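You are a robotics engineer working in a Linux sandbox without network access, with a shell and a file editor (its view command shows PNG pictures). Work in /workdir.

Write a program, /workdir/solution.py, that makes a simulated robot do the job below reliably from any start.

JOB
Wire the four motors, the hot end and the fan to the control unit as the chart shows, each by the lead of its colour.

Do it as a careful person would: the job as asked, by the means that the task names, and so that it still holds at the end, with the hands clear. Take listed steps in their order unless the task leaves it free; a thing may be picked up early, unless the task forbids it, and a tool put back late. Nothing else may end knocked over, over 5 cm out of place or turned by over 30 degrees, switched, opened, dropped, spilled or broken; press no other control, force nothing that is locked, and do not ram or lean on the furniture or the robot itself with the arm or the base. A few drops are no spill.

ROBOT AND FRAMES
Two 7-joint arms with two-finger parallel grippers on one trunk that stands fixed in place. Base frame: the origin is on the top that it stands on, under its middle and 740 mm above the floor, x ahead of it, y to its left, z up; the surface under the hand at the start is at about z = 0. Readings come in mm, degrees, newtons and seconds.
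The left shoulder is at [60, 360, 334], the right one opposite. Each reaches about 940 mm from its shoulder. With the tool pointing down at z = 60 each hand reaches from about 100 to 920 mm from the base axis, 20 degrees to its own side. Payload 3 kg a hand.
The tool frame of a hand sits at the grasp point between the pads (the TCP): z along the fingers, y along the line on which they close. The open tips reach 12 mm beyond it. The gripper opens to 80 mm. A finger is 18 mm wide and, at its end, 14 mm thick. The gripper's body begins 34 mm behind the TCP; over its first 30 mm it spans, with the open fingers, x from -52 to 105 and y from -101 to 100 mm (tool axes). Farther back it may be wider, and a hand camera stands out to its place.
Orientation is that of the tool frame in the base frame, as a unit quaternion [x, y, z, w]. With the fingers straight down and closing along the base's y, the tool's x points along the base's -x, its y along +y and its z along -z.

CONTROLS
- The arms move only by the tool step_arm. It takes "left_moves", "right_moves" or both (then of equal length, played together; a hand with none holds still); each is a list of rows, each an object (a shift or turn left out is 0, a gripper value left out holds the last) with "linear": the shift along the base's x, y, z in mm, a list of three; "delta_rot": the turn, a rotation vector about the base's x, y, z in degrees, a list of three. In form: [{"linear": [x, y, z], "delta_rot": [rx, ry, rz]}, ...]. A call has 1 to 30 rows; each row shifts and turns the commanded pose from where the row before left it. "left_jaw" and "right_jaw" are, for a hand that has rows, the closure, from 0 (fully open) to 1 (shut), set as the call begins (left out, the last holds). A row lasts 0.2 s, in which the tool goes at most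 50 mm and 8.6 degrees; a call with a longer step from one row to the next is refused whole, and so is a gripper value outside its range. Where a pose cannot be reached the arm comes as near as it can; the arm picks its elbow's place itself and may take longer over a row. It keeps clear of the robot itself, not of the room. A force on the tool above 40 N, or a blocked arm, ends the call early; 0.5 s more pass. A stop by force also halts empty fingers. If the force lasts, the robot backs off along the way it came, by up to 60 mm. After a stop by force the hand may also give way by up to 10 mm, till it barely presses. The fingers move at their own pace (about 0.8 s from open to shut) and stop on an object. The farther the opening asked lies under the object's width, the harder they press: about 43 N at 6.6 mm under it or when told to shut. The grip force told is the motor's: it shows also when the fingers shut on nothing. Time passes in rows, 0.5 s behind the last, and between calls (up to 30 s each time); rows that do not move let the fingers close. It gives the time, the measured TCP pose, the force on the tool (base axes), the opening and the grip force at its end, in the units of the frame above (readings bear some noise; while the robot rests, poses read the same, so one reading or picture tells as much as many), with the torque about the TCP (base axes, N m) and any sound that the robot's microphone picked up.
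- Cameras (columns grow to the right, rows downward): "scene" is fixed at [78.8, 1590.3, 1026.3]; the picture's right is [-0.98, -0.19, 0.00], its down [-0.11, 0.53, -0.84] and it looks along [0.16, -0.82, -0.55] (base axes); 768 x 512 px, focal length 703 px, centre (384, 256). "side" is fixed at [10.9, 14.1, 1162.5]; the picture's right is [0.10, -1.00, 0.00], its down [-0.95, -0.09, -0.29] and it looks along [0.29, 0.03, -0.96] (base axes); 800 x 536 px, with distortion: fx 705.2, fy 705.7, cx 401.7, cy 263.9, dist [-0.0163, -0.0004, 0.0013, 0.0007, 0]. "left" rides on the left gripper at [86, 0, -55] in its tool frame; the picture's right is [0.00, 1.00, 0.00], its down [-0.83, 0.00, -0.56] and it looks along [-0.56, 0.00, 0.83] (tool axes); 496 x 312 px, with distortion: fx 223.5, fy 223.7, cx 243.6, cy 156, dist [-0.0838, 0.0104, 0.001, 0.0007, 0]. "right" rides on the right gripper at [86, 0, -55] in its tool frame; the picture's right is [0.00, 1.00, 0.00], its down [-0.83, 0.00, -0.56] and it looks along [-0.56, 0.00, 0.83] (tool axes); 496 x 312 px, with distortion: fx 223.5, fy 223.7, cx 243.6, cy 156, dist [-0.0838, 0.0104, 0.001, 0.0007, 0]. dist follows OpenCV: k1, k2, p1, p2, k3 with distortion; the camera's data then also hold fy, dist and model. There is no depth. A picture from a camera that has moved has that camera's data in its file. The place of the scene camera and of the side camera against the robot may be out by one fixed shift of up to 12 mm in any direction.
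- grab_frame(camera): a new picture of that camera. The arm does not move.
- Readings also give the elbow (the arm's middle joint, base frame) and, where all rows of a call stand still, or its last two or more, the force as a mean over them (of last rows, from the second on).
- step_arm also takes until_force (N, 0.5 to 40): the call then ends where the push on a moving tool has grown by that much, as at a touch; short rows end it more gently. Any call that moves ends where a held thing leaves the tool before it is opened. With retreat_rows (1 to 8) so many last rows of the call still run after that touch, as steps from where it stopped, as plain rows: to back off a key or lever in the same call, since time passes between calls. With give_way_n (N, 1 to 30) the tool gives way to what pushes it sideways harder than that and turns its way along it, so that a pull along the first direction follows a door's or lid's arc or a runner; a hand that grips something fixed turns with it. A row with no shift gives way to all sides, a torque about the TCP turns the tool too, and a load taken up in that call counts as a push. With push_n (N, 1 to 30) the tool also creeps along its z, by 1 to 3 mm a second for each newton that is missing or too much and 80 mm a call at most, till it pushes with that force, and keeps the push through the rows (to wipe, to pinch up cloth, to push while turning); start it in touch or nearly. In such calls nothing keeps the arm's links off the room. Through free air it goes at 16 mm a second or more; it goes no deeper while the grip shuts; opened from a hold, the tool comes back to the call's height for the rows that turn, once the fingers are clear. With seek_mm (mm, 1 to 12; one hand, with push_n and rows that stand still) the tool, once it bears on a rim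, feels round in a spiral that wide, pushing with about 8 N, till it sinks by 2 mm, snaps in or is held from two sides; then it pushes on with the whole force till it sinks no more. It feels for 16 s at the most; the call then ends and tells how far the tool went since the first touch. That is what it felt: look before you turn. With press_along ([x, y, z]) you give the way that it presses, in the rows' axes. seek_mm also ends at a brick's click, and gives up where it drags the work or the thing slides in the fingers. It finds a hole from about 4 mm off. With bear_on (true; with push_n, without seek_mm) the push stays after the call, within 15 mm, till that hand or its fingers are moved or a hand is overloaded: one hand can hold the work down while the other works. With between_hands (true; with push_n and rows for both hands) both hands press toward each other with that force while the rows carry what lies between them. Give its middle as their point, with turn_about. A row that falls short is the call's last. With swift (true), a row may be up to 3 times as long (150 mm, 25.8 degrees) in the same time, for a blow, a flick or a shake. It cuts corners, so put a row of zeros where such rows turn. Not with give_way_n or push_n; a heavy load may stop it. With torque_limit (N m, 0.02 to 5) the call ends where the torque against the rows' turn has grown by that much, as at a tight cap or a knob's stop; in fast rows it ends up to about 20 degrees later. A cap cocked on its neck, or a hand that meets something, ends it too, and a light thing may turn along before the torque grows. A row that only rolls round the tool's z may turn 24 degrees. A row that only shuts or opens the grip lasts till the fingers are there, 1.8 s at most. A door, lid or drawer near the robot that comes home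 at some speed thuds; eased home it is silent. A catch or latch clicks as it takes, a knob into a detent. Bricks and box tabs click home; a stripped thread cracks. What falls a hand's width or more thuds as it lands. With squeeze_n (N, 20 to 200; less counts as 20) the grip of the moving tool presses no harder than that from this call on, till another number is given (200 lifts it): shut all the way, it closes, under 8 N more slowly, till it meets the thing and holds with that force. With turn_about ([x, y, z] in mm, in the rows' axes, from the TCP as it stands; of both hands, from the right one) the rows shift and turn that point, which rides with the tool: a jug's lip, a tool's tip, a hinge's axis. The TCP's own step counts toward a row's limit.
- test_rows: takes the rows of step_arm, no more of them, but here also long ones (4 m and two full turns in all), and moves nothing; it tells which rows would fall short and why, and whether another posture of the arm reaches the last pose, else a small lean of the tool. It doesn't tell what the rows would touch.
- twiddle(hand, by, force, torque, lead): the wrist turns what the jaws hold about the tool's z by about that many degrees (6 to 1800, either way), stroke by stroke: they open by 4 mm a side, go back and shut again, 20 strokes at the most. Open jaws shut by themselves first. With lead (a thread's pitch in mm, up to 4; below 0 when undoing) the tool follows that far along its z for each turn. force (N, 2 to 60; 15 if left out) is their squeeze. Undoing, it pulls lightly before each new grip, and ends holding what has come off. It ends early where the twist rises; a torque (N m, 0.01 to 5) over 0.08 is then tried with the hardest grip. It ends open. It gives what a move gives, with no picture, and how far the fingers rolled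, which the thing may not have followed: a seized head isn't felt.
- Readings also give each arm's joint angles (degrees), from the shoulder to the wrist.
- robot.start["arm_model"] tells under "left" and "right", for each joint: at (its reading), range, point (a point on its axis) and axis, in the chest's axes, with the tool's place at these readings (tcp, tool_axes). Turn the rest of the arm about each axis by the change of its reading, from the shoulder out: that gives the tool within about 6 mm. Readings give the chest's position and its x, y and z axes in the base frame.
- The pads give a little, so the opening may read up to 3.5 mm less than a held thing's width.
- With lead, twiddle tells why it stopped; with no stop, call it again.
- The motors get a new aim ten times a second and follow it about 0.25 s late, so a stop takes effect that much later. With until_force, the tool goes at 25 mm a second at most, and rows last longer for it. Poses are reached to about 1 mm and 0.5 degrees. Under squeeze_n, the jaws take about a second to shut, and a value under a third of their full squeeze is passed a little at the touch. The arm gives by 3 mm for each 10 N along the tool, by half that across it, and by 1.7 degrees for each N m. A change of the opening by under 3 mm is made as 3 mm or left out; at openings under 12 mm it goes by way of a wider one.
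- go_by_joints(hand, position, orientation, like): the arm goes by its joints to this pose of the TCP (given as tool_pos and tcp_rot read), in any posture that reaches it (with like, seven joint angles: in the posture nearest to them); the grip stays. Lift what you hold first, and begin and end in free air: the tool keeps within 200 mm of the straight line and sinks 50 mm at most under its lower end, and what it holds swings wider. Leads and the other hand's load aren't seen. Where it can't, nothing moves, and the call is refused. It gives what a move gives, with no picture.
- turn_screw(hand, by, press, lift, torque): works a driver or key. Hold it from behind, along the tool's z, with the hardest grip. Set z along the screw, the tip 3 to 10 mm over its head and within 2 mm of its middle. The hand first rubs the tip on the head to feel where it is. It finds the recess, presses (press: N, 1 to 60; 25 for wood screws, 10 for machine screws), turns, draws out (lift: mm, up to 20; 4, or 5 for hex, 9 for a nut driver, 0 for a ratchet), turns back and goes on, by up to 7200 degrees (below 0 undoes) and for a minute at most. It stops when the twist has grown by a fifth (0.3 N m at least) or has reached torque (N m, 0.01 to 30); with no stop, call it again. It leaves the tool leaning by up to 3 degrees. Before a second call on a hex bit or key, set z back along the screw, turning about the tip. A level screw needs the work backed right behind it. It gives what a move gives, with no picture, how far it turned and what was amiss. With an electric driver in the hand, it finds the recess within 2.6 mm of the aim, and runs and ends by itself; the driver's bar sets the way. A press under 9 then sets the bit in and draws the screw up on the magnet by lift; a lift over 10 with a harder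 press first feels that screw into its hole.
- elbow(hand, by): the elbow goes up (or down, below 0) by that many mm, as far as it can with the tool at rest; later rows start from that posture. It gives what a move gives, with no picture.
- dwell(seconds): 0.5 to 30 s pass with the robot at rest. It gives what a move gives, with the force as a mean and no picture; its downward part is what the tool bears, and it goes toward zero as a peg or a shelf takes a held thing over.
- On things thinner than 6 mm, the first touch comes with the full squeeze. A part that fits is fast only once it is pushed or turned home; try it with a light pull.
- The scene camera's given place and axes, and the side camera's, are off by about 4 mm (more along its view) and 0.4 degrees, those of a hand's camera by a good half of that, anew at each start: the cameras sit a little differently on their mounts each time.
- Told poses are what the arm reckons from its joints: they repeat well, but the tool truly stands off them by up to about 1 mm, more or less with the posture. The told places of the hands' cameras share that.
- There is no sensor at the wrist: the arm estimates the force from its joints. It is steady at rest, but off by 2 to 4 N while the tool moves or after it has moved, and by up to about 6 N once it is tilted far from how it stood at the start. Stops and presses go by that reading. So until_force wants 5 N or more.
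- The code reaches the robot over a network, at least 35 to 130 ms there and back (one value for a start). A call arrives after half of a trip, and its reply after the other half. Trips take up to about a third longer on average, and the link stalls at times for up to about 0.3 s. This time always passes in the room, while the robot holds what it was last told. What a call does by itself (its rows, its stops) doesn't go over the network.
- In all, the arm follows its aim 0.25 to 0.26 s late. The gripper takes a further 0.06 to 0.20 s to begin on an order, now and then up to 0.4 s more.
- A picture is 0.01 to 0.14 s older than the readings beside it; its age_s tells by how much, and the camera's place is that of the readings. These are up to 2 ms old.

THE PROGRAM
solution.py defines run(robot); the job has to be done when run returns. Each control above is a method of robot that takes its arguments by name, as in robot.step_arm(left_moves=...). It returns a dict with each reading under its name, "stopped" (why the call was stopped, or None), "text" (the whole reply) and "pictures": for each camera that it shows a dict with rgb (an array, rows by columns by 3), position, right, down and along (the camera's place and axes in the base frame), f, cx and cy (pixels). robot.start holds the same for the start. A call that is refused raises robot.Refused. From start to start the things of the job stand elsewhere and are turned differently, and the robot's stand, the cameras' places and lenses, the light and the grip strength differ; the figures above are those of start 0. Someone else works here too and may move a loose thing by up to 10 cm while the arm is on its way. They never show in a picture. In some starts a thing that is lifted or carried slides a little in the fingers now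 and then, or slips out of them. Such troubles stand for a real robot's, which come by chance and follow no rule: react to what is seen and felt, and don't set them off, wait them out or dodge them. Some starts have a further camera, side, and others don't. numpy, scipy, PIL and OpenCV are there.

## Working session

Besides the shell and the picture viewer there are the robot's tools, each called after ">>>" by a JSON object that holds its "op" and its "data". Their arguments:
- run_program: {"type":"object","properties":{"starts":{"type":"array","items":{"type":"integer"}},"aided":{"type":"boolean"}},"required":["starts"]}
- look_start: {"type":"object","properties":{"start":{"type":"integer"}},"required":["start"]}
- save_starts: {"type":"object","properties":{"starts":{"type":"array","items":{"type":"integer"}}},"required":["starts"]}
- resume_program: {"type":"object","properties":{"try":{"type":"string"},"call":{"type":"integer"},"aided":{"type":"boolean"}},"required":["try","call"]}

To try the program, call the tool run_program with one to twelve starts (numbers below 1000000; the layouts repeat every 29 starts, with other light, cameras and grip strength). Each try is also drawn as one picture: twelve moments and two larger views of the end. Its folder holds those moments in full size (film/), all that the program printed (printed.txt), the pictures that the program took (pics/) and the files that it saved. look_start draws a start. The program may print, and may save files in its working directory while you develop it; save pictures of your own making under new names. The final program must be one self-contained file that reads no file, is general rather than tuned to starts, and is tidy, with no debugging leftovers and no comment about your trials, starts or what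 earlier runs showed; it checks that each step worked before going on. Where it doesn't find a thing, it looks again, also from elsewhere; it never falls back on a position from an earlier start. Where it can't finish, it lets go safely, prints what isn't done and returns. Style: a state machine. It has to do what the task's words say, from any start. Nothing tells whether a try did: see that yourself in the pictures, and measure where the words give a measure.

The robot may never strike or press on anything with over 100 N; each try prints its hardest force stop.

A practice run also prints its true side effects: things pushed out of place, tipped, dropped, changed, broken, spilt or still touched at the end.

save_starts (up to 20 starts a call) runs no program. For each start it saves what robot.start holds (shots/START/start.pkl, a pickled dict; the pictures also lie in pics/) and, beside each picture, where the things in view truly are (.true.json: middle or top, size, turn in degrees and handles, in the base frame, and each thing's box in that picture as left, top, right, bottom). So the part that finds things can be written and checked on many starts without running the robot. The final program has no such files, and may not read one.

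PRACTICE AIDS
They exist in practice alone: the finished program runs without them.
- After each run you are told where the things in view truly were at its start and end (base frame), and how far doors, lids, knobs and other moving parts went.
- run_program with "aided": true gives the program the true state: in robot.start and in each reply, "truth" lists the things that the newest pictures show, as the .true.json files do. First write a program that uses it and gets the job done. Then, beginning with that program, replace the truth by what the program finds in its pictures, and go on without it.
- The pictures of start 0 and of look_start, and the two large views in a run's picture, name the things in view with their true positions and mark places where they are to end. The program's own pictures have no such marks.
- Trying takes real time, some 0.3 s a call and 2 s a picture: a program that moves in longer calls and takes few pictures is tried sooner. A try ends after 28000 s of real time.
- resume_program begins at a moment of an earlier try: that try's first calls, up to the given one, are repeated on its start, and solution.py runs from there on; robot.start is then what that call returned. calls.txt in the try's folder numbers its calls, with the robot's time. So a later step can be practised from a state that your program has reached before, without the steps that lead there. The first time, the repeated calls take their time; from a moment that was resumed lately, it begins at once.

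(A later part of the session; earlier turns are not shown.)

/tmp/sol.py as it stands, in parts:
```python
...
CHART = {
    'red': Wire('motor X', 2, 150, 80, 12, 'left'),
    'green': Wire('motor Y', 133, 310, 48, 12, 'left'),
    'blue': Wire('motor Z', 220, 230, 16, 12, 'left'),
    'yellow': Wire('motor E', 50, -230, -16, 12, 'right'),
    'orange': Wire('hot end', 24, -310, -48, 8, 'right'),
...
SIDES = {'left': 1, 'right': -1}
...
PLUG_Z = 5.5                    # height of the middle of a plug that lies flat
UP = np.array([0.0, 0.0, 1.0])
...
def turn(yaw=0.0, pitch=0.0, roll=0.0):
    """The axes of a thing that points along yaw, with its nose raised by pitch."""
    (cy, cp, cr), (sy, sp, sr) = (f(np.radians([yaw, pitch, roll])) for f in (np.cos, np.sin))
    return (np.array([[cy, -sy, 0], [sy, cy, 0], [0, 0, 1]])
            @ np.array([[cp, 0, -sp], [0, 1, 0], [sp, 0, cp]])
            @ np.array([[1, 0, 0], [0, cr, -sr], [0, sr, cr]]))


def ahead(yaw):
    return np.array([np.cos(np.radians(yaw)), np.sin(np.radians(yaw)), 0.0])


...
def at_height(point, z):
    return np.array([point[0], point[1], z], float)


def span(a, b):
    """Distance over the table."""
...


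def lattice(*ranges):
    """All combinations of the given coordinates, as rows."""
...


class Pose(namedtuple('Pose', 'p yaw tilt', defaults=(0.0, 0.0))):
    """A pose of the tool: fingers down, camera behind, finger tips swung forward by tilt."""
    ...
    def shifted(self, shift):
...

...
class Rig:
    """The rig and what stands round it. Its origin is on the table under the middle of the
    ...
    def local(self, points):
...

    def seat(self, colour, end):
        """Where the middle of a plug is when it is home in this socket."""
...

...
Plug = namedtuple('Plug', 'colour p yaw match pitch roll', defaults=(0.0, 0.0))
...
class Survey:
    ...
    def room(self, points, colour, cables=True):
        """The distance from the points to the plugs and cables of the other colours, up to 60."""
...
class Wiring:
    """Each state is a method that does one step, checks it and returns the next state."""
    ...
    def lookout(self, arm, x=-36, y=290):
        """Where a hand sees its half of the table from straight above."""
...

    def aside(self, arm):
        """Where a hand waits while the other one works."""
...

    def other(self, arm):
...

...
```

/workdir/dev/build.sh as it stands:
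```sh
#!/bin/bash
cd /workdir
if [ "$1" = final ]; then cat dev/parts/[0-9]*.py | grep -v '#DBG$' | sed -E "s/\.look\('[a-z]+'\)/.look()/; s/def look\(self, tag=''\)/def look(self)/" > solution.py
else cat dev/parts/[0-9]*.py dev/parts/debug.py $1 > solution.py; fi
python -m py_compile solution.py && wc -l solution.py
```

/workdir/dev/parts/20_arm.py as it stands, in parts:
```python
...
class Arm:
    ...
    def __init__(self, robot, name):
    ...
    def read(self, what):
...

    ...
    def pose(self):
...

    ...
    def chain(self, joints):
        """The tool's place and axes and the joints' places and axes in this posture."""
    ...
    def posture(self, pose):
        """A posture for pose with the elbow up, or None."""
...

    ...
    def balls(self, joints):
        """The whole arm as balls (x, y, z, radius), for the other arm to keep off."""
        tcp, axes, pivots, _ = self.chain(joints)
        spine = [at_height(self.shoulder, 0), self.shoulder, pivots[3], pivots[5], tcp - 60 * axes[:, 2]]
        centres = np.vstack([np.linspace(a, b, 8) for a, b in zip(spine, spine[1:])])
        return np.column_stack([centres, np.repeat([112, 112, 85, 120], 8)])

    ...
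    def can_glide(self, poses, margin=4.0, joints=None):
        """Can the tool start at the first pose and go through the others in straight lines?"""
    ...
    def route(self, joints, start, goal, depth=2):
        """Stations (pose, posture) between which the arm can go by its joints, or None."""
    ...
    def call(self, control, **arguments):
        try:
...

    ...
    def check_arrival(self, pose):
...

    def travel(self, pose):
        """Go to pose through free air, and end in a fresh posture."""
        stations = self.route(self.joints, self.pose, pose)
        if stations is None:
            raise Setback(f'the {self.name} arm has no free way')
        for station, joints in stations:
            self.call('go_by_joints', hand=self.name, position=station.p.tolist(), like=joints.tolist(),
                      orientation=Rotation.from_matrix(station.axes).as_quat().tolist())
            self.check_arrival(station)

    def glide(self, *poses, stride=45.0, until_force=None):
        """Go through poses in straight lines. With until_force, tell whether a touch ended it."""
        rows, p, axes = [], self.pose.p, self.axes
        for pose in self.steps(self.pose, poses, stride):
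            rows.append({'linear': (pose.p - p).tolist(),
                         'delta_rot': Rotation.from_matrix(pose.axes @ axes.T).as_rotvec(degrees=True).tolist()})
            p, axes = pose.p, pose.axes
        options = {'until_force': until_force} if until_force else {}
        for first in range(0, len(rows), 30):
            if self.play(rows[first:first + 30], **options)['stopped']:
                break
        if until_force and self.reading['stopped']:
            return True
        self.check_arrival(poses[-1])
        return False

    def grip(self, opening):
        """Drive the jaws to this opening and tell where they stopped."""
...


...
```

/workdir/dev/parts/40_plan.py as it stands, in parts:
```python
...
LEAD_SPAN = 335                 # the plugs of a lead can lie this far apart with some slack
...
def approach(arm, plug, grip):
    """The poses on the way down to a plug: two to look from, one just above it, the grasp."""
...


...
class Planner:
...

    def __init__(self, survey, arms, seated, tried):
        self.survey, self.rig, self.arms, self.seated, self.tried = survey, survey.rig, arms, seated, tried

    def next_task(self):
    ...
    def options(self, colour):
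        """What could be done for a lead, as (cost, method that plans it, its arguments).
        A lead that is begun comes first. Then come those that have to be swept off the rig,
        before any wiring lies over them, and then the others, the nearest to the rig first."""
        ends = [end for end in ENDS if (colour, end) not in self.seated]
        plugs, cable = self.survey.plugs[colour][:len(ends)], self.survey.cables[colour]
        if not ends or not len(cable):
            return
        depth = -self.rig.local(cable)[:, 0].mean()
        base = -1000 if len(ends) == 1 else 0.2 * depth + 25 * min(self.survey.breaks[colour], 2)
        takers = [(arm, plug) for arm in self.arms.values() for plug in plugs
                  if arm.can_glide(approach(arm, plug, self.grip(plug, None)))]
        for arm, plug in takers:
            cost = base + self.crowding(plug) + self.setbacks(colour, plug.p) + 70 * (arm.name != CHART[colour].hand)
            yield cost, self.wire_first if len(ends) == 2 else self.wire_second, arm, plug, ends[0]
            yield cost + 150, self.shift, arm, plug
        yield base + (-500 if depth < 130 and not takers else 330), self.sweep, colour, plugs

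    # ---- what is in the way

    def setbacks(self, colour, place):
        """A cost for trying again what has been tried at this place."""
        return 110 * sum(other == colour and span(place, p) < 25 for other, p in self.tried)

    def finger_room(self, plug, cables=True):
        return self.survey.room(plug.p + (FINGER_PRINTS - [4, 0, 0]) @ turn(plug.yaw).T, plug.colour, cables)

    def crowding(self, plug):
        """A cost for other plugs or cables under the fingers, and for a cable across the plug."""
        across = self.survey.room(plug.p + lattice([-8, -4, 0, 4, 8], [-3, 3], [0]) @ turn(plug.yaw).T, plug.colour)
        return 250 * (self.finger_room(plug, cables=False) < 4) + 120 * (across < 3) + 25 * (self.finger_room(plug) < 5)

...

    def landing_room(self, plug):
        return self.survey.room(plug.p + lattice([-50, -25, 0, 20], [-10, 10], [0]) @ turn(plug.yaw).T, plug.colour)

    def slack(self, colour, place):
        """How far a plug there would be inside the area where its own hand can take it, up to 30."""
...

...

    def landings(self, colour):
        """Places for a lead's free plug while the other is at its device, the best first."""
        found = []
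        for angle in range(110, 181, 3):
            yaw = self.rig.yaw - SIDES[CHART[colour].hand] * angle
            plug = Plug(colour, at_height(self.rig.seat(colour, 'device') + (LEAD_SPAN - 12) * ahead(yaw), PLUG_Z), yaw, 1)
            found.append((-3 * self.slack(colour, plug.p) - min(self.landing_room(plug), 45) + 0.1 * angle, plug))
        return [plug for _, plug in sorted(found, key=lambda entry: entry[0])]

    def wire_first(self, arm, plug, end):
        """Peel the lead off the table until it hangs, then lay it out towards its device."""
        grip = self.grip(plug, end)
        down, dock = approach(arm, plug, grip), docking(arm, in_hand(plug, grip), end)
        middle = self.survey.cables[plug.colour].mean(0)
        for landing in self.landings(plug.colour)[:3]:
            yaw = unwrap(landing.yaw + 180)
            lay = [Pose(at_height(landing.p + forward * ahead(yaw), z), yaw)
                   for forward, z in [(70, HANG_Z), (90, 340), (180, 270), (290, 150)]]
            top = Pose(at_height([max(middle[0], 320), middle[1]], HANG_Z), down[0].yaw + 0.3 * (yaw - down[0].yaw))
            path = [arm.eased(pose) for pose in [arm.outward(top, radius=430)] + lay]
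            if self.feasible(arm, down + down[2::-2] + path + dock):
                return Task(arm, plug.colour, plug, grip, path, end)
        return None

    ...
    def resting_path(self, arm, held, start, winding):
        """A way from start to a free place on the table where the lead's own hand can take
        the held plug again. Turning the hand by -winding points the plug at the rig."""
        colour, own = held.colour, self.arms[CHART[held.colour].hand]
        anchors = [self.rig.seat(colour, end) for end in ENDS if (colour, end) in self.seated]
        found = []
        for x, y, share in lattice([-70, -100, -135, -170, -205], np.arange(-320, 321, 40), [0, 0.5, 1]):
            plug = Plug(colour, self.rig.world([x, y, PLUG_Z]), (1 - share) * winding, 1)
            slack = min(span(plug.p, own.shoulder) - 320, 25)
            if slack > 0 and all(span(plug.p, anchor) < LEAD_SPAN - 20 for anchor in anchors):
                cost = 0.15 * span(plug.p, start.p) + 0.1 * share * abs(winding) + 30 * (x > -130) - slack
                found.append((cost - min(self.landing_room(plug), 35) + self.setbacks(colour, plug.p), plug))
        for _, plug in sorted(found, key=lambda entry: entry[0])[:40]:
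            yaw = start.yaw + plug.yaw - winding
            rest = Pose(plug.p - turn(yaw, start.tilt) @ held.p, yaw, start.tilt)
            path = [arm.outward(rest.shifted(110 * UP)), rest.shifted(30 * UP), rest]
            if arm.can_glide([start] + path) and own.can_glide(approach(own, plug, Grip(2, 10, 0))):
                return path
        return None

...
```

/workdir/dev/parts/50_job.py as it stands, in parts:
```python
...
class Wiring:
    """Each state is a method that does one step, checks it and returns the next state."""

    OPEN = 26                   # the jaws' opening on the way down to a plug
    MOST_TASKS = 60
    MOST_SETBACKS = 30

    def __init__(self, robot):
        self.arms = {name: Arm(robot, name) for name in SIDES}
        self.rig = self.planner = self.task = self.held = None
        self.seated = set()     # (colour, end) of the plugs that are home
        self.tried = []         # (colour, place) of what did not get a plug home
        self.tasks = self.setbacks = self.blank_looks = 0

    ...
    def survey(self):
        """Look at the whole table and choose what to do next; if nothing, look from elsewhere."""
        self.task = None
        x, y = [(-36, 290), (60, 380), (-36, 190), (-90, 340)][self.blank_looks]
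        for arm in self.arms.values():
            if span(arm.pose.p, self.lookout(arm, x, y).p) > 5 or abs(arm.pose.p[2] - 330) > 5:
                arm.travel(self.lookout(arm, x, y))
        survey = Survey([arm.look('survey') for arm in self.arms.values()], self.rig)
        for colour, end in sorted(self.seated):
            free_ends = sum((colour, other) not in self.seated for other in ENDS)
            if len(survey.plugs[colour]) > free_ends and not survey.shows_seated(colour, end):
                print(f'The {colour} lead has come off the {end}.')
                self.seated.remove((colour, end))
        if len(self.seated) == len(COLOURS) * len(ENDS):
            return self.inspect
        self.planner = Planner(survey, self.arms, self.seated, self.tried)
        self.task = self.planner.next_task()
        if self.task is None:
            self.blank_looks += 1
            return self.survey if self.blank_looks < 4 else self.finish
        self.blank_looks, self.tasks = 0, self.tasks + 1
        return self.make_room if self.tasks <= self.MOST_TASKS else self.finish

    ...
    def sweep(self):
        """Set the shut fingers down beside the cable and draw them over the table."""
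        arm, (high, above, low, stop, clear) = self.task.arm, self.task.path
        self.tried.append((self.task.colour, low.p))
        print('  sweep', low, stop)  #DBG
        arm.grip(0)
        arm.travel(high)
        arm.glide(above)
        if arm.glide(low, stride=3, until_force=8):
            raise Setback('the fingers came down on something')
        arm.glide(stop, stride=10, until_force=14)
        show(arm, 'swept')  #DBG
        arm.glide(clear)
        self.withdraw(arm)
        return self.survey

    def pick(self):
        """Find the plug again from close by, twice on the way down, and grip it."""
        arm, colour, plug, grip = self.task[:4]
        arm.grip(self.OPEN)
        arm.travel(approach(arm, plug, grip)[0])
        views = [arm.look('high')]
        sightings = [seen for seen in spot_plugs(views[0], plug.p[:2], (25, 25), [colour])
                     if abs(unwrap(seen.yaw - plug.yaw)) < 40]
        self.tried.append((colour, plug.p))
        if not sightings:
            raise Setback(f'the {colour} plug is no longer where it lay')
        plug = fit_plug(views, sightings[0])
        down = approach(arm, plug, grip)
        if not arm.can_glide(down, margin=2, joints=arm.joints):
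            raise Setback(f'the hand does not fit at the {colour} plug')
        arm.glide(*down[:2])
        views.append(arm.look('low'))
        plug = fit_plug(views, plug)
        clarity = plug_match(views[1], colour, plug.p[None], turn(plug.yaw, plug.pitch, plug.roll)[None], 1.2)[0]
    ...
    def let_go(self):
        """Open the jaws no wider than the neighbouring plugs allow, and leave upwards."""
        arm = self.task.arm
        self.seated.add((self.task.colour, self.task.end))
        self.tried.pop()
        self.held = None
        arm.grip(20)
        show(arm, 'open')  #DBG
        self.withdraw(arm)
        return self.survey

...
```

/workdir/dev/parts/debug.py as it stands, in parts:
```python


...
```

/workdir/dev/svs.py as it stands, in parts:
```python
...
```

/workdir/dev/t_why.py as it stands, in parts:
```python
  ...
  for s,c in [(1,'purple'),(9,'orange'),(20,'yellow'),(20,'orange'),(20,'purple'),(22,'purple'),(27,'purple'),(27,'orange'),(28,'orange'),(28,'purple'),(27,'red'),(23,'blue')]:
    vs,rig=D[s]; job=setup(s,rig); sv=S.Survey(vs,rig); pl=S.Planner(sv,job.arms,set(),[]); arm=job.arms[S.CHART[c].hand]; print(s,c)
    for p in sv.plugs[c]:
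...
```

>>> {"op": "run_program", "data": {"starts": [1], "aided": true}}

```text
start 1: the program ran to its end; ended at 517 s after 398 calls; force stops 0; side effects: none; picture: runs/015_start1/film.png
truly, at the start (base frame, mm): red lead middle [173.0, 25.0, 3.0]; red plug middle [231.0, -149.0, 6.0], turned -161.0 degrees; red plug middle [115.0, 198.0, 6.0], turned 19.0 degrees; green lead middle [427.0, 88.0, 3.0]; green plug middle [447.0, -94.0, 6.0], turned -174.0 degrees; green plug middle [408.0, 270.0, 6.0], turned 6.0 degrees; blue lead middle [418.0, -30.0, 3.0]; blue plug middle [438.0, -212.0, 6.0], turned -174.0 degrees; blue plug middle [398.0, 152.0, 6.0], turned 6.0 degrees; yellow lead middle [339.0, -309.0, 3.0]; yellow plug middle [401.0, -481.0, 6.0], turned -160.0 degrees; yellow plug middle [276.0, -137.0, 6.0], turned 20.0 degrees; orange lead middle [391.0, -433.0, 4.0]; orange plug middle [407.0, -614.0, 6.0], turned -179.0 degrees; orange plug middle [401.0, -248.0, 6.0], turned 1.0 degrees; purple lead middle [315.0, -380.0, 4.0]
truly, at the end (base frame, mm): red lead middle [173.0, 25.0, 3.0]; red plug middle [230.0, -149.0, 6.0], turned -162.0 degrees; red plug middle [115.0, 198.0, 6.0], turned 19.0 degrees; green lead middle [352.0, 92.0, 4.0]; green plug middle [418.0, -60.0, 6.0], turned -135.0 degrees; green plug middle [396.0, 256.0, 6.0], turned -34.0 degrees; blue lead middle [360.0, -37.0, 3.0]; blue plug middle [436.0, -202.0, 6.0], turned -156.0 degrees; blue plug middle [325.0, 138.0, 6.0], turned -7.0 degrees; yellow lead middle [303.0, -311.0, 3.0]; yellow plug middle [361.0, -469.0, 6.0], turned -138.0 degrees; yellow plug middle [344.0, -142.0, 6.0], turned -28.0 degrees; orange lead middle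 [321.0, -403.0, 12.0]; orange plug middle [453.0, -469.0, 36.0], turned -93.0 degrees; orange plug middle [274.0, -242.0, 7.0], turned 9.0 degrees; purple lead middle [276.0, -383.0, 5.0]
othing moved
recover t 464.9 real 434 d 86 seated 1
survey t 466.1 real 434 d 86 seated 1
  plan sweep left orange None -670 None None
  sweep Pose(p=array([ 248.3, -254.7,   14. ]), yaw=0.06495274865465114, tilt=0) Pose(p=array([ 336.3, -254.6,   14. ]), yaw=0.06495274865465114, tilt=0.0)
Setback: the left arm refused a move: it found no way there; nothing moved
recover t 473.6 real 441 d 88 seated 1
survey t 474.8 real 441 d 88 seated 1
  plan sweep left orange None -670 None None
  sweep Pose(p=array([ 248.3, -254.7,   14. ]), yaw=0.06495274865465114, tilt=0) Pose(p=array([ 336.3, -254.6,   14. ]), yaw=0.06495274865465114, tilt=0.0)
Setback: the left arm refused a move: it found no way there; nothing moved
recover t 480.7 real 447 d 90 seated 1
survey t 482.1 real 448 d 90 seated 1
  plan sweep left orange None -670 None None
  sweep Pose(p=array([ 240.3, -242.7,   14. ]), yaw=0.06495274865465114, tilt=0) Pose(p=array([ 350.3, -242.5,   14. ]), yaw=0.06495274865465114, tilt=0.0)
Setback: the left arm refused a move: it found no way there; nothing moved
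recover t 488.6 real 454 d 92 seated 1
survey t 489.8 real 455 d 92 seated 1
  plan sweep left orange None -670 None None
  sweep Pose(p=array([ 248.3, -252.7,   14. ]), yaw=0.06495274865465114, tilt=0) Pose(p=array([ 336.3, -252.6,   14. ]), yaw=0.06495274865465114, tilt=0.0)
Setback: the left arm refused a move: it found no way there; nothing moved
recover t 496.4 real 461 d 94 seated 1
survey t 497.6 real 461 d 94 seated 1
  plan sweep left orange None -670 None None
  sweep Pose(p=array([ 248.3, -254.7,   14. ]), yaw=0.06495274865465114, tilt=0) Pose(p=array([ 336.3, -254.6,   14. ]), yaw=0.06495274865465114, tilt=0.0)
Setback: the left arm refused a move: it found no way there; nothing moved
recover t 503.4 real 466 d 96 seated 1
survey t 504.6 real 467 d 96 seated 1
  plan sweep left orange None -670 None None
  sweep Pose(p=array([ 248.3, -254.7,   14. ]), yaw=0.06495274865465114, tilt=0) Pose(p=array([ 336.3, -254.6,   14. ]), yaw=0.06495274865465114, tilt=0.0)
Setback: the left arm refused a move: it found no way there; nothing moved
finish t 511.1 real 472 d 98 seated 1
Not done: red lead at the motor X, red lead at the control unit, green lead at the motor Y, green lead at the control unit, blue lead at the motor Z, blue lead at the control unit, yellow lead at the motor E, yellow lead at the control unit, orange lead at the control unit, purple lead at the fan, purple lead at the control unit
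```

```bash
cd /workdir; sed -n 14,48p runs/015_start1/printed.txt | cut -c1-170 | sed 's/Pose(p=array//g; s/yaw=[-0-9.]*, //g'; python dev/svs.py 015 1 "[1,2,3,4]" 1.6
```

```text
  held [  7.1  -0.5 -11.8] [-0.3 -0.2 -0.3] [ 0.3 -8.8  0.7] 15.0 [-0.9, -0.5, -0.6]
    touch [-5.6 -0.7 -0.9] [ 437.6 -470.6   46.1] 0.2 12.2 F [-0.7, -0.2, 0.1] w 15.0 stopped in row 11 (right hand): the force on the t 
    seek [1.  0.3 0.4] [6.1, 1.0, 1.0] [ 444.2 -469.6   47.4] -2.3 9.6 F [-3.2, -2.5, 1.9] w 15.0 stopped in row 3 (right hand): it sank and bears a snap
    open [ 444.1 -469.6   47.3] -2.3 9.6 F [-1.9, -2.0, 1.7] w 19.9  
survey t 93.9 real 104 d 16 seated 1
  plan wire_second right orange unit -725 (array([ 318., -204.]), 90.0) Grip(back=2, above=12, tilt=0)
  plug [ 320.3 -201.     5.7] [92.3 -1.2  0.5  0.6  0.7]
Setback: the fingers came down on something at the orange plug
recover t 109.3 real 117 d 20 seated 1
survey t 111.6 real 120 d 20 seated 1
  plan sweep left orange None -670 None None
  sweep ([ 294.4, -280.6,   14. ]), tilt=0) ([ 337.4, -280.6,   14. ]), tilt=0.0)
Setback: the left arm refused a move: it found no way there; nothing moved
recover t 119.5 real 126 d 22 seated 1
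survey t 120.7 real 126 d 22 seated 1
  plan sweep left orange None -670 None None
  sweep ([ 294.4, -312.6,   14. ]), tilt=0) ([ 337.4, -312.6,   14. ]), tilt=0.0)
Setback: the left arm refused a move: it found no way there; nothing moved
recover t 126.3 real 132 d 24 seated 1
survey t 127.3 real 132 d 24 seated 1
  plan sweep left orange None -670 None None
  sweep ([ 272.4, -294.6,   14. ]), tilt=0) ([ 337.4, -294.6,   14. ]), tilt=0.0)
Setback: the left arm refused a move: it found no way there; nothing moved
recover t 133.4 real 137 d 26 seated 1
survey t 134.6 real 138 d 26 seated 1
  plan sweep left orange None -670 None None
  sweep ([ 290.4, -338.6,   14. ]), tilt=0) ([ 339.4, -338.6,   14. ]), tilt=0.0)
Setback: the left arm refused a move: it found no way there; nothing moved
recover t 140.7 real 143 d 28 seated 1
survey t 141.7 real 143 d 28 seated 1
  plan sweep left orange None -670 None None
  sweep ([ 272.3, -268.6,   14. ]), tilt=0) ([ 337.3, -268.6,   14. ]), tilt=0.0)
Setback: the left arm refused a move: it found no way there; nothing moved
recover t 147.5 real 148 d 30 seated 1
survey t 148.7 real 148 d 30 seated 1
```

View /workdir/view/a.png

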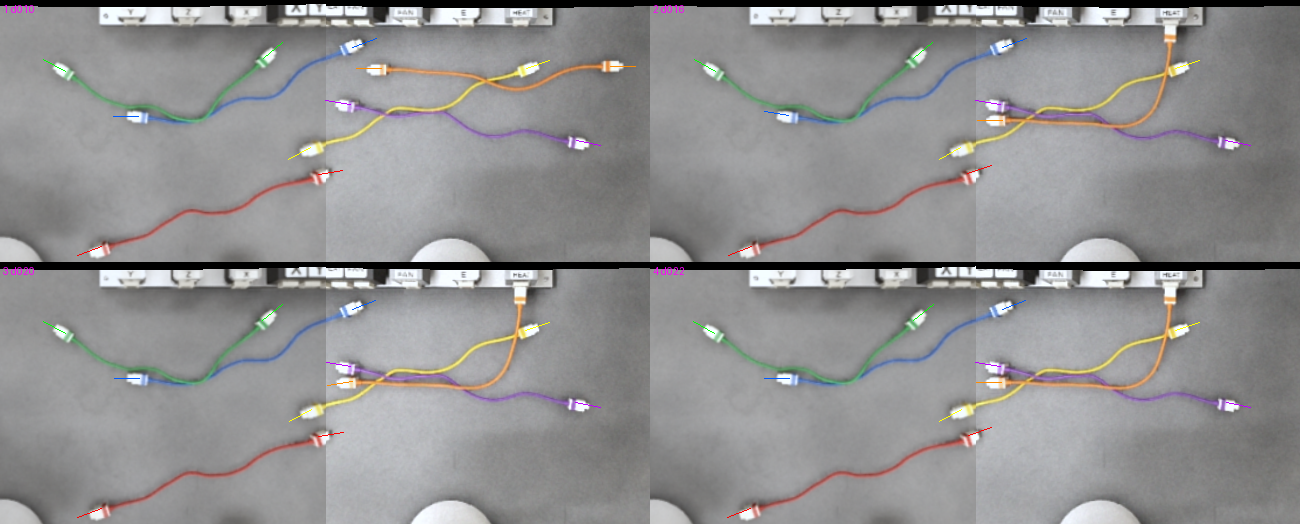

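```bash
cd /workdir; cat > dev/exp_lim.py <<'E'

def run(robot):
    job=Wiring(robot); job.rig=Rig(464,-160,0)
    for a in job.arms.values(): a.rig=job.rig; a.glide(a.pose.shifted(70*UP))
    for name in SIDES:
        a=job.arms[name]; o=job.other(a); s=a.side
        a.travel(job.lookout(a)); o.travel(job.aside(o))
        for (x,y,z,yaw) in [(294,-280,124,0),(294,-280,124,-90),(240,-140,124,0),(220,-140,124,-90),(200,0,124,-90),(170,150,124,-90)] if name=='left' else [(294,-280,124,0),(220,-140,124,-90),(160,-170,124,-90)]:
            g=Pose(np.array([x,y*s,z*1.]),yaw*s,0); j=a.posture(g)
            if j is None: print(name,g,'no ik'); continue
            res=[]
            for src in (job.lookout(a),Pose(np.array([400,y*s,200.]),yaw*s,0)):
                try: a.travel(src)
                except Setback as e: res.append('src '+str(e)[-30:]); continue
                try: a.call('go_by_joints',hand=name,position=g.p.tolist(),like=j.tolist(),orientation=Rotation.from_matrix(g.axes).as_quat().tolist()); res.append('ok')
                except Setback as e: res.append('REF')
            try: a.glide(g); res.append('glide ok')
            except Setback as e: res.append('glide short')
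            try: a.glide(g.shifted(np.array([-250,0,-60])),stride=12)
            except Setback as e: pass
            tcp,axes,piv,_=a.chain(a.joints); hull=tcp+a.HULL@axes.T
            print(name,x,y,yaw,res,'stop',a.pose.p.round(),'base',np.hypot(*(hull-o.shoulder)[:,:2].T).min().round(),'elbow',piv[3].round(),'wrist',piv[5].round(),a.reading['text'][:0])
            t=robot.test_rows(**{name+'_moves':[{'linear':[-30,0,0]}]})['text']; print('     ',t[:130])
            a.glide(Pose(np.array([400,y*s,200.]),yaw*s,0))
        a.travel(job.lookout(a))
E
dev/build.sh dev/exp_lim.py
```

```text
1186 solution.py
```

>>> {"op": "run_program", "data": {"starts": [1], "aided": true}}

```text
start 1: the program crashed; ended at 88 s after 54 calls; force stops 0; side effects: none; picture: runs/016_start1/film.png
truly, at the start (base frame, mm): red lead middle [173.0, 25.0, 3.0]; red plug middle [231.0, -149.0, 6.0], turned -161.0 degrees; red plug middle [115.0, 198.0, 6.0], turned 19.0 degrees; green lead middle [427.0, 88.0, 3.0]; green plug middle [447.0, -94.0, 6.0], turned -174.0 degrees; green plug middle [408.0, 270.0, 6.0], turned 6.0 degrees; blue lead middle [418.0, -30.0, 3.0]; blue plug middle [438.0, -212.0, 6.0], turned -174.0 degrees; blue plug middle [398.0, 152.0, 6.0], turned 6.0 degrees; yellow lead middle [339.0, -309.0, 3.0]; yellow plug middle [401.0, -481.0, 6.0], turned -160.0 degrees; yellow plug middle [276.0, -137.0, 6.0], turned 20.0 degrees; orange lead middle [391.0, -433.0, 4.0]; orange plug middle [407.0, -614.0, 6.0], turned -179.0 degrees; orange plug middle [401.0, -248.0, 6.0], turned 1.0 degrees; purple lead middle [315.0, -380.0, 4.0]
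truly, at the end (base frame, mm): red lead middle [173.0, 25.0, 3.0]; red plug middle [231.0, -149.0, 6.0], turned -161.0 degrees; red plug middle [115.0, 198.0, 6.0], turned 19.0 degrees; green lead middle [427.0, 88.0, 3.0]; green plug middle [447.0, -94.0, 6.0], turned -174.0 degrees; green plug middle [408.0, 270.0, 6.0], turned 6.0 degrees; blue lead middle [418.0, -30.0, 3.0]; blue plug middle [438.0, -212.0, 6.0], turned -174.0 degrees; blue plug middle [398.0, 152.0, 6.0], turned 6.0 degrees; yellow lead middle [339.0, -309.0, 3.0]; yellow plug middle [401.0, -481.0, 6.0], turned -160.0 degrees; yellow plug middle [276.0, -137.0, 6.0], turned 20.0 degrees; orange lead middle [391.0, -433.0, 4.0]; orange plug middle [401.0, -248.0, 6.0], turned 1.0 degrees; purple lead middle [315.0, -380.0, 4.0]; purple plug middle [286.0, -560.0, 6.0], turned 171.0 degrees
left 294 -280 0 ['REF', 'REF', 'glide ok'] stop [ 226. -280.  107.] base 82.0 elbow [225. 144. 516.] wrist [ 235. -192.  315.] 
      left hand would fall short: row 1 (row 1: the arm would meet the other arm; short by 20.0 mm and 0.0 degrees; no clear posture rea
left 294 -280 -90 ['REF', 'REF', 'glide ok'] stop [ 236. -280.  110.] base 91.0 elbow [232. 148. 513.] wrist [ 246. -192.  317.] 
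      left hand would fall short: row 1 (row 1: the arm would meet the robot's body; short by 30.0 mm and 0.0 degrees; no clear posture 
left 240 -140 0 ['ok', 'ok', 'glide ok'] stop [  59. -139.   81.] base 120.0 elbow [162. 183. 589.] wrist [ 97. -59. 288.] 
      left hand would fall short: row 1 (row 1: the arm would meet the robot's body; short by 30.0 mm and 0.0 degrees; another posture o
left 220 -140 -90 ['ok', 'ok', 'glide ok'] stop [   4. -140.   73.] base 160.0 elbow [318. 183. 426.] wrist [ 75. -89. 280.] 
      left hand would fall short: row 1 (row 1: the arm would meet the robot's body; short by 30.0 mm and 0.0 degrees; another posture o
left 200 0 -90 ['ok', 'ok', 'glide ok'] stop [110.  -0. 102.] base 301.0 elbow [ 71. 279. 650.] wrist [ 98.  88. 309.] 
      left hand would fall short: row 1 (row 1: the arm would meet the robot's body; short by 30.0 mm and 0.0 degrees; no clear posture 
left Pose(p=array([170., 150., 124.]), yaw=-90, tilt=0) no ik
right 294 -280 0 ['ok', 'src nd no way there; nothing moved', 'glide ok'] stop [215. 279. 105.] base 76.0 elbow [ 158. -125.  539.] wrist [207. 191. 312.] 
      every row is in reach
Traceback (most recent call last):
  File "solution.py", line 1185, in run
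    a.glide(Pose(np.array([400,y*s,200.]),yaw*s,0))
    ~~~~~~~^^^^^^^^^^^^^^^^^^^^^^^^^^^^^^^^^^^^^^^^
  File "solution.py", line 323, in glide
    self.check_arrival(poses[-1])
    ~~~~~~~~~~~~~~~~~~^^^^^^^^^^^
  File "solution.py", line 298, in check_arrival
    raise Setback(f'the {self.name} arm did not arrive: {self.reading["stopped"] or "out of reach"}')
<run_path>.Setback: the right arm did not arrive: out of reach
```

```bash
cd /workdir; python - <<'E'
p='dev/parts/20_arm.py'; s=open(p).read()
i=s.index("    def travel(self"); j=s.index("    def glide(self")
s=s[:i]+'''    def travel(self, pose):
        """Go to pose through free air: by the joints, to end in a fresh posture, or else straight."""
        try:
            for station, joints in self.route(self.joints, self.pose, pose) or []:
                self.call('go_by_joints', hand=self.name, position=station.p.tolist(), like=joints.tolist(),
                          orientation=Rotation.from_matrix(station.axes).as_quat().tolist())
                self.check_arrival(station)
            self.check_arrival(pose)
        except Setback:
            print('  travel fallback', self.name, self.pose, pose)  #DBG
            if not self.can_glide([self.pose, pose], margin=0, joints=self.joints):
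                raise
            self.glide(pose)

'''+s[j:]
s=s.replace("np.repeat([112, 112, 85, 120], 8)","np.repeat([112, 112, 85, 120], 8)")
open(p,'w').write(s)
p='dev/parts/40_plan.py'; s=open(p).read()
i=s.index("        depth = -self.rig"); j=s.index("    def finger_room")
s=s[:i]+'''        depth = -self.rig.local(cable)[:, 0].mean()
        begun = len(ends) == 1
        base = 0 if begun else 0.2 * depth + 25 * min(self.survey.breaks[colour], 2) + self.landings(colour)[0][0]
        takers = [(arm, plug) for arm in self.arms.values() for plug in plugs
                  if arm.can_glide(approach(arm, plug, self.grip(plug, None)))]
        for arm, plug in takers:
            trouble = self.crowding(plug) + self.setbacks(colour, plug.p)
            cost = base + trouble + 70 * (arm.name != CHART[colour].hand) - 1000 * (begun and trouble < 140)
            yield cost, self.wire_second if begun else self.wire_first, arm, plug, ends[0]
            yield cost + 150, self.shift, arm, plug
        urgent = not takers and (begun or depth < 130)
        yield (-500 + depth if urgent else 330 + base) + 300 * self.sweeps.count(colour), self.sweep, colour, plugs

    # ---- what is in the way

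    def setbacks(self, colour, place):
        """A cost for trying again what has been tried at this place."""
        return 110 * sum(other == colour and span(place, p) < 25 for other, p in self.tried)

'''+s[j:]
s=s.replace('''    def __init__(self, survey, arms, seated, tried):
        self.survey, self.rig, self.arms, self.seated, self.tried = survey, survey.rig, arms, seated, tried
''','''    def __init__(self, survey, arms, seated, tried, sweeps):
        self.survey, self.rig, self.arms = survey, survey.rig, arms
        self.seated, self.tried, self.sweeps = seated, tried, sweeps
''')
s=s.replace("return 250 * (self.finger_room(plug, cables=False) < 4)","return 400 * (self.finger_room(plug, cables=False) < 3)")
s=s.replace('''    def landing_room(self, plug):
        return self.survey.room(plug.p + lattice([-50, -25, 0, 20], [-10, 10], [0]) @ turn(plug.yaw).T, plug.colour)
''','''    def clutter(self, plug):
        """A cost for the plugs and cables near a place where this plug would come to lie."""
        body = plug.p + lattice([-15, 0, 15], [-8, 8], [0]) @ turn(plug.yaw).T
        return (3 * max(45 - self.survey.room(body, plug.colour, cables=False), 0)
                + 1.5 * max(30 - self.survey.room(body, plug.colour), 0))
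''')
i=s.index("    def landings("); j=s.index("    def wire_first")
s=s[:i]+'''    def landings(self, colour):
        """Places (cost, plug) for a lead's free plug while the other is at its device, the best
        first. A lead that has to bend on leaving the socket does not reach so far."""
        socket, side = at_height(self.rig.seat(colour, 'device'), PLUG_Z), SIDES[CHART[colour].hand]
        found = []
        for angle in range(110, 181, 3):
            yaw = self.rig.yaw - side * angle
            plug = Plug(colour, socket + np.interp(angle, [110, 160], [295, LEAD_SPAN]) * ahead(yaw), yaw, 1)
            found.append((2 * (30 - self.slack(colour, plug.p)) + self.clutter(plug) + 0.1 * (angle - 110), plug))
        return sorted(found, key=lambda entry: entry[0])

'''+s[j:]
s=s.replace("for landing in self.landings(plug.colour)[:3]:","for _, landing in self.landings(plug.colour)[:6]:").replace("(290, 150)]]","(270, 160)]]")
s=s.replace("cost - min(self.landing_room(plug), 35) + self","cost + self.clutter(plug) + self")
open(p,'w').write(s)
p='dev/parts/50_job.py'; s=open(p).read()
s=s.replace("self.seated, self.tried)","self.seated, self.tried, self.sweeps)")
s=s.replace("        self.tasks = self.setbacks","        self.sweeps = []        # the colours that have been swept, once for each stroke\n        self.tasks = self.setbacks")
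s=s.replace("        self.tried.append((self.task.colour, low.p))\n","        self.tried.append((self.task.colour, low.p))\n        self.sweeps.append(self.task.colour)\n")
s=s.replace("        self.tried.pop()\n","        self.tried = [attempt for attempt in self.tried if attempt[0] != self.task.colour]\n        self.sweeps = [colour for colour in self.sweeps if colour != self.task.colour]\n")
s=s.replace("        self.tried.append((colour, plug.p))\n","").replace("        arm.grip(self.OPEN)\n        arm.travel(approach","        self.tried.append((colour, plug.p))\n        arm.grip(self.OPEN)\n        arm.travel(approach")
s=s.replace("print('  sweep', low, stop)","print('  sweep', low.p, round(low.yaw), low.tilt, stop.p)")
s=s.replace("MOST_SETBACKS = 30","MOST_SETBACKS = 8")
open(p,'w').write(s)
E
sed -i 's/set(),\[\])/set(),[],[])/' dev/t_plan.py dev/t_why.py
cat >> dev/parts/debug.py <<'E'
import builtins
_log=open('log.txt','w')
def print(*a):
    builtins.print(*a,file=_log,flush=True)
    if a and isinstance(a[0],str) and not a[0].startswith((' ','survey','recover','inspect')): builtins.print(*a)
E
python dev/t_plan.py | grep -c None; dev/build.sh
```

```text
0
1182 solution.py
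```

>>> {"op": "run_program", "data": {"starts": [1], "aided": true}}

```text
start 1: the program ran to its end; ended at 360 s after 231 calls; force stops 0; side effects: none; picture: runs/017_start1/film.png
truly, at the start (base frame, mm): red lead middle [173.0, 25.0, 3.0]; red plug middle [231.0, -149.0, 6.0], turned -161.0 degrees; red plug middle [115.0, 198.0, 6.0], turned 19.0 degrees; green lead middle [427.0, 88.0, 3.0]; green plug middle [447.0, -94.0, 6.0], turned -174.0 degrees; green plug middle [408.0, 270.0, 6.0], turned 6.0 degrees; blue lead middle [418.0, -30.0, 3.0]; blue plug middle [438.0, -212.0, 6.0], turned -174.0 degrees; blue plug middle [398.0, 152.0, 6.0], turned 6.0 degrees; yellow lead middle [339.0, -309.0, 3.0]; yellow plug middle [401.0, -481.0, 6.0], turned -160.0 degrees; yellow plug middle [276.0, -137.0, 6.0], turned 20.0 degrees; orange lead middle [391.0, -433.0, 4.0]; orange plug middle [407.0, -614.0, 6.0], turned -179.0 degrees; orange plug middle [401.0, -248.0, 6.0], turned 1.0 degrees; purple lead middle [315.0, -380.0, 4.0]
truly, at the end (base frame, mm): red lead middle [360.0, -51.0, 18.0]; red plug middle [454.0, -9.0, 36.0], turned -92.0 degrees; red plug middle [454.0, -80.0, 36.0], turned -90.0 degrees; green lead middle [386.0, 21.0, 25.0]; green plug middle [454.0, -112.0, 36.0], turned -90.0 degrees; green plug middle [454.0, 150.0, 36.0], turned -89.0 degrees; blue lead middle [318.0, -16.0, 11.0]; blue plug middle [274.0, -177.0, 6.0], turned -171.0 degrees; blue plug middle [454.0, 70.0, 36.0], turned -90.0 degrees; yellow lead middle [373.0, -283.0, 20.0]; yellow plug middle [454.0, -176.0, 37.0], turned -90.0 degrees; yellow plug middle [454.0, -390.0, 36.0], turned -90.0 degrees; orange lead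 middle [389.0, -431.0, 3.0]; orange plug middle [407.0, -611.0, 6.0], turned -179.0 degrees; orange plug middle [401.0, -247.0, 6.0], turned 0.0 degrees; purple lead middle [367.0, -395.0, 4.0]
Setback: the left arm did not arrive: out of reach
Setback: the left arm did not arrive: out of reach
Setback: the left arm did not arrive: out of reach
Setback: the left arm did not arrive: out of reach
Setback: the left arm did not arrive: out of reach
Setback: the left arm did not arrive: out of reach
Setback: the left arm did not arrive: out of reach
Setback: the left arm did not arrive: out of reach
finish t 353.2 real 436 d 54 seated 7
Not done: blue lead at the control unit, orange lead at the hot end, orange lead at the control unit, purple lead at the fan, purple lead at the control unit
```

```bash
cd /workdir; sed 's/Pose(p=array//g; s/array//g; s/Grip(back=//; s/stopped in row//; s/(\(left\|right\) hand): //; s/the force on the t.*/T/; s/it sank and bears a//' runs/017_start1/log.txt | grep -v '^    open\|^  held\|grasp \[' | cut -c1-150 | head -62; python dev/svs.py 017 1 "[2,3,4,5,6,7,8]" 2
```

```text
  unit [(0.79, ([532., -22.,   0.])), (0.8, ([ 463., -162.,    0.]))]
  unit [(0.79, ([532., -22.,   0.])), (0.8, ([ 463., -162.,    0.])), (0.84, ([ 463., -163.,    0.])), (0.79, ([ 466., -163.,    0.]))]
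  rig left 0.58 [ 464.5 -160.4    0. ] 0.07 [-3.3 -0.4  1.6]
  rig right 0.7 [ 464.5 -160.2    0. ] 0.02 [-2.3  2.2  3. ]
survey t 35.0 real 26 d 8 seated 0
  plan sweep left blue None -453 None None
  sweep [436.4  43.8  15.8] 0 13 [312.4  43.8  14. ]
    swept [313.3  44.2  14.2] 0.2 0.3 F [1.3, 0.4, 1.0] w 0.0  
survey t 53.1 real 49 d 10 seated 0
  plan wire_first left red device 60 (([ 232., -149.]), -80.0) 2, above=10.3, tilt=0)
  plug [ 229.5 -148.5    6.5] [-71.7   0.   -0.3   0.7   0.7]
    touch [-6.2 -0.2  0.1] [444.  -10.4  47.8] 0.1 -0.1 F [-0.3, 0.5, 1.1] w 14.8  11 T
    seek [0.5 0.  0.9] [6.7, 0.3, 0.9] [450.7 -10.2  48.6] -0.8 -2.5 F [-2.2, -0.6, 2.2] w 14.8  3 g snap
survey t 95.5 real 103 d 16 seated 1
  plan wire_second left red unit -1000 (([ 220., -214.]), -90.0) 2, above=10.3, tilt=0)
  plug [ 217.3 -212.1    5.8] [-92.5  -0.1   0.5   0.7   0.7]
    touch [-7.3 -0.1 -0.8] [442.9 -80.6  46.4] 0.1 0.1 F [0.0, 1.7, 1.0] w 15.0  8 T
    seek [ 1.7  0.2 -0.7] [6.8, 0.5, 0.1] [451.9 -80.3  46.5] -0.0 -0.8 F [-1.8, 2.2, 0.1] w 15.0  3 g snap
survey t 126.4 real 138 d 22 seated 2
  plan wire_first left green device 51 (([402., 249.]), 60.0) 2, above=10.3, tilt=0)
  plug [401.4 251.6   5.1] [58.4  0.   0.3  0.6  0.6]
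    touch [-4.   0.3 -0.2] [446.5 149.8  47.5] -0.3 0.1 F [1.0, 0.1, 1.0] w 15.0  13 T
    seek [-0.8  0.3  1.6] [2.8, -0.4, 1.7] [449.7 149.8  49.3] 0.1 -4.9 F [-1.5, 0.7, 1.9] w 15.0  3 g 
    touch [-5.9 -0.1 -0.3] [444.3 149.4  50.3] -0.3 3.0 F [-1.6, 1.6, 0.1] w 15.0  10 T
    seek [-0.2  0.3 -2. ] [5.8, 0.7, -1.3] [450.  149.8  48.6] -0.3 -0.2 F [-0.8, 1.0, 2.5] w 15.0  3 g 
    touch [-6.1 -0.2  0.5] [443.3 149.7  45.8] 0.1 6.3 F [-0.3, 0.7, 5.8] w 15.0  9 T
    seek [ 2.4 -0.3  1.4] [6.9, -0.3, 0.7] [451.8 149.6  46.7] 0.0 3.7 F [-0.8, 0.1, 2.7] w 15.0  3 g snap
survey t 197.7 real 234 d 30 seated 3
  plan wire_second left green unit -1000 (([200., -60.]), -110.0) 2, above=10.3, tilt=0)
  plug [200.1 -62.1   5.8] [-104.3   -0.4    0.2    0.7    0.6]
    touch [-5.4  0.4 -0.8] [ 445.3 -111.8   47.1] 0.3 0.2 F [-1.1, 0.5, 2.0] w 15.0  11 T
    seek [ 1.7 -0.4 -0.5] [6.4, -0.5, 0.1] [ 452.4 -112.6   47.4] 0.2 -1.1 F [-0.7, 0.9, 2.1] w 15.0  3 g snap
survey t 232.6 real 283 d 36 seated 4
  plan wire_first right yellow device 99 (([ 275., -136.]), 120.0) 2, above=10.3, tilt=0)
  plug [ 275.2 -137.1    5.2] [111.7   0.4   3.2   0.6   0.7]
    touch [-5.  -0.1 -1. ] [ 446.3 -390.2   46.2] 0.0 0.1 F [-0.7, -0.9, -2.6] w 15.0  11 T
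    seek [ 1.5 -0.3 -0.8] [6.4, -0.1, 0.0] [ 452.8 -390.4   46.4] -0.1 -0.7 F [-2.0, 0.1, -1.5] w 15.0  3  snap
survey t 273.3 real 334 d 42 seated 5
  plan wire_second right yellow unit -1000 (([ 284., -128.]), 90.0) 2, above=10.3, tilt=0)
  plug [ 285.5 -128.5    5.4] [87.2  0.5  2.1  0.6  0.7]
    touch [-5.  -0.5 -0.8] [ 446.3 -177.2   46.6] 0.2 0.1 F [-2.6, -1.1, -0.7] w 15.0  12 T
    seek [ 1.9  0.2 -0.2] [6.7, 0.3, 0.5] [ 453.2 -176.5   47.2] 0.2 -2.7 F [-0.4, -1.4, -0.6] w 15.0  3  snap
survey t 306.3 real 374 d 48 seated 6
  plan wire_first right blue device 146 (([320., 140.]), 80.0) 2, above=10.3, tilt=0)
  plug [320.2 141.5   4.9] [75.6  0.1 -0.2  0.7  0.7]
    touch [-4.2 -0.2 -0.9] [445.6  69.9  45.6] -0.2 -0.1 F [-3.8, -1.0, -2.8] w 15.0  13 T
    seek [ 2.4 -0.3 -0.9] [6.5, -0.1, 0.0] [452.2  69.8  45.6] -0.1 -0.5 F [-3.4, -1.8, -1.3] w 15.0  3  snap
survey t 346.4 real 432 d 54 seated 7
  travel fallback left ([464.6, 300.1, 380. ]), yaw=-0.11459152082899493, tilt=0.0) ([428.4, 129.8, 330. ]), yaw=0.01923665148646943, tilt=-34)
Setback: the left arm did not arrive: out of reach
recover t 347.6 real 432 d 54 seated 7
survey t 347.6 real 432 d 54 seated 7
  travel fallback left ([447. , 215.3, 355.7]), yaw=0.0, tilt=-16.5517856541504) ([428.4, 129.8, 330. ]), yaw=0.01923665148646943, tilt=-34)
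Setback: the left arm did not arrive: out of reach
recover t 348.4 real 433 d 54 seated 7
survey t 348.4 real 433 d 54 seated 7
  travel fallback left ([446.6, 216.1, 355.3]), yaw=0.016487417051067155, tilt=-16.551832581505902) ([428.4, 129.8, 330. ]), yaw=0.01923665148646943, 
Setback: the left arm did not arrive: out of reach
recover t 349.2 real 433 d 54 seated 7
survey t 349.2 real 433 d 54 seated 7
  travel fallback left ([446.6, 216.1, 355.3]), yaw=0.016487417051067155, tilt=-16.551832581505902) ([428.4, 129.8, 330. ]), yaw=0.01923665148646943, 
Setback: the left arm did not arrive: out of reachTraceback (most recent call last):
  File "/workdir/dev/svs.py", line 12, in <module>
    vs,rig,n=L[i]; sv=S.Survey(vs,rig); im,px=picture(sv,res)
             ~^^^
IndexError: list index out of range
```

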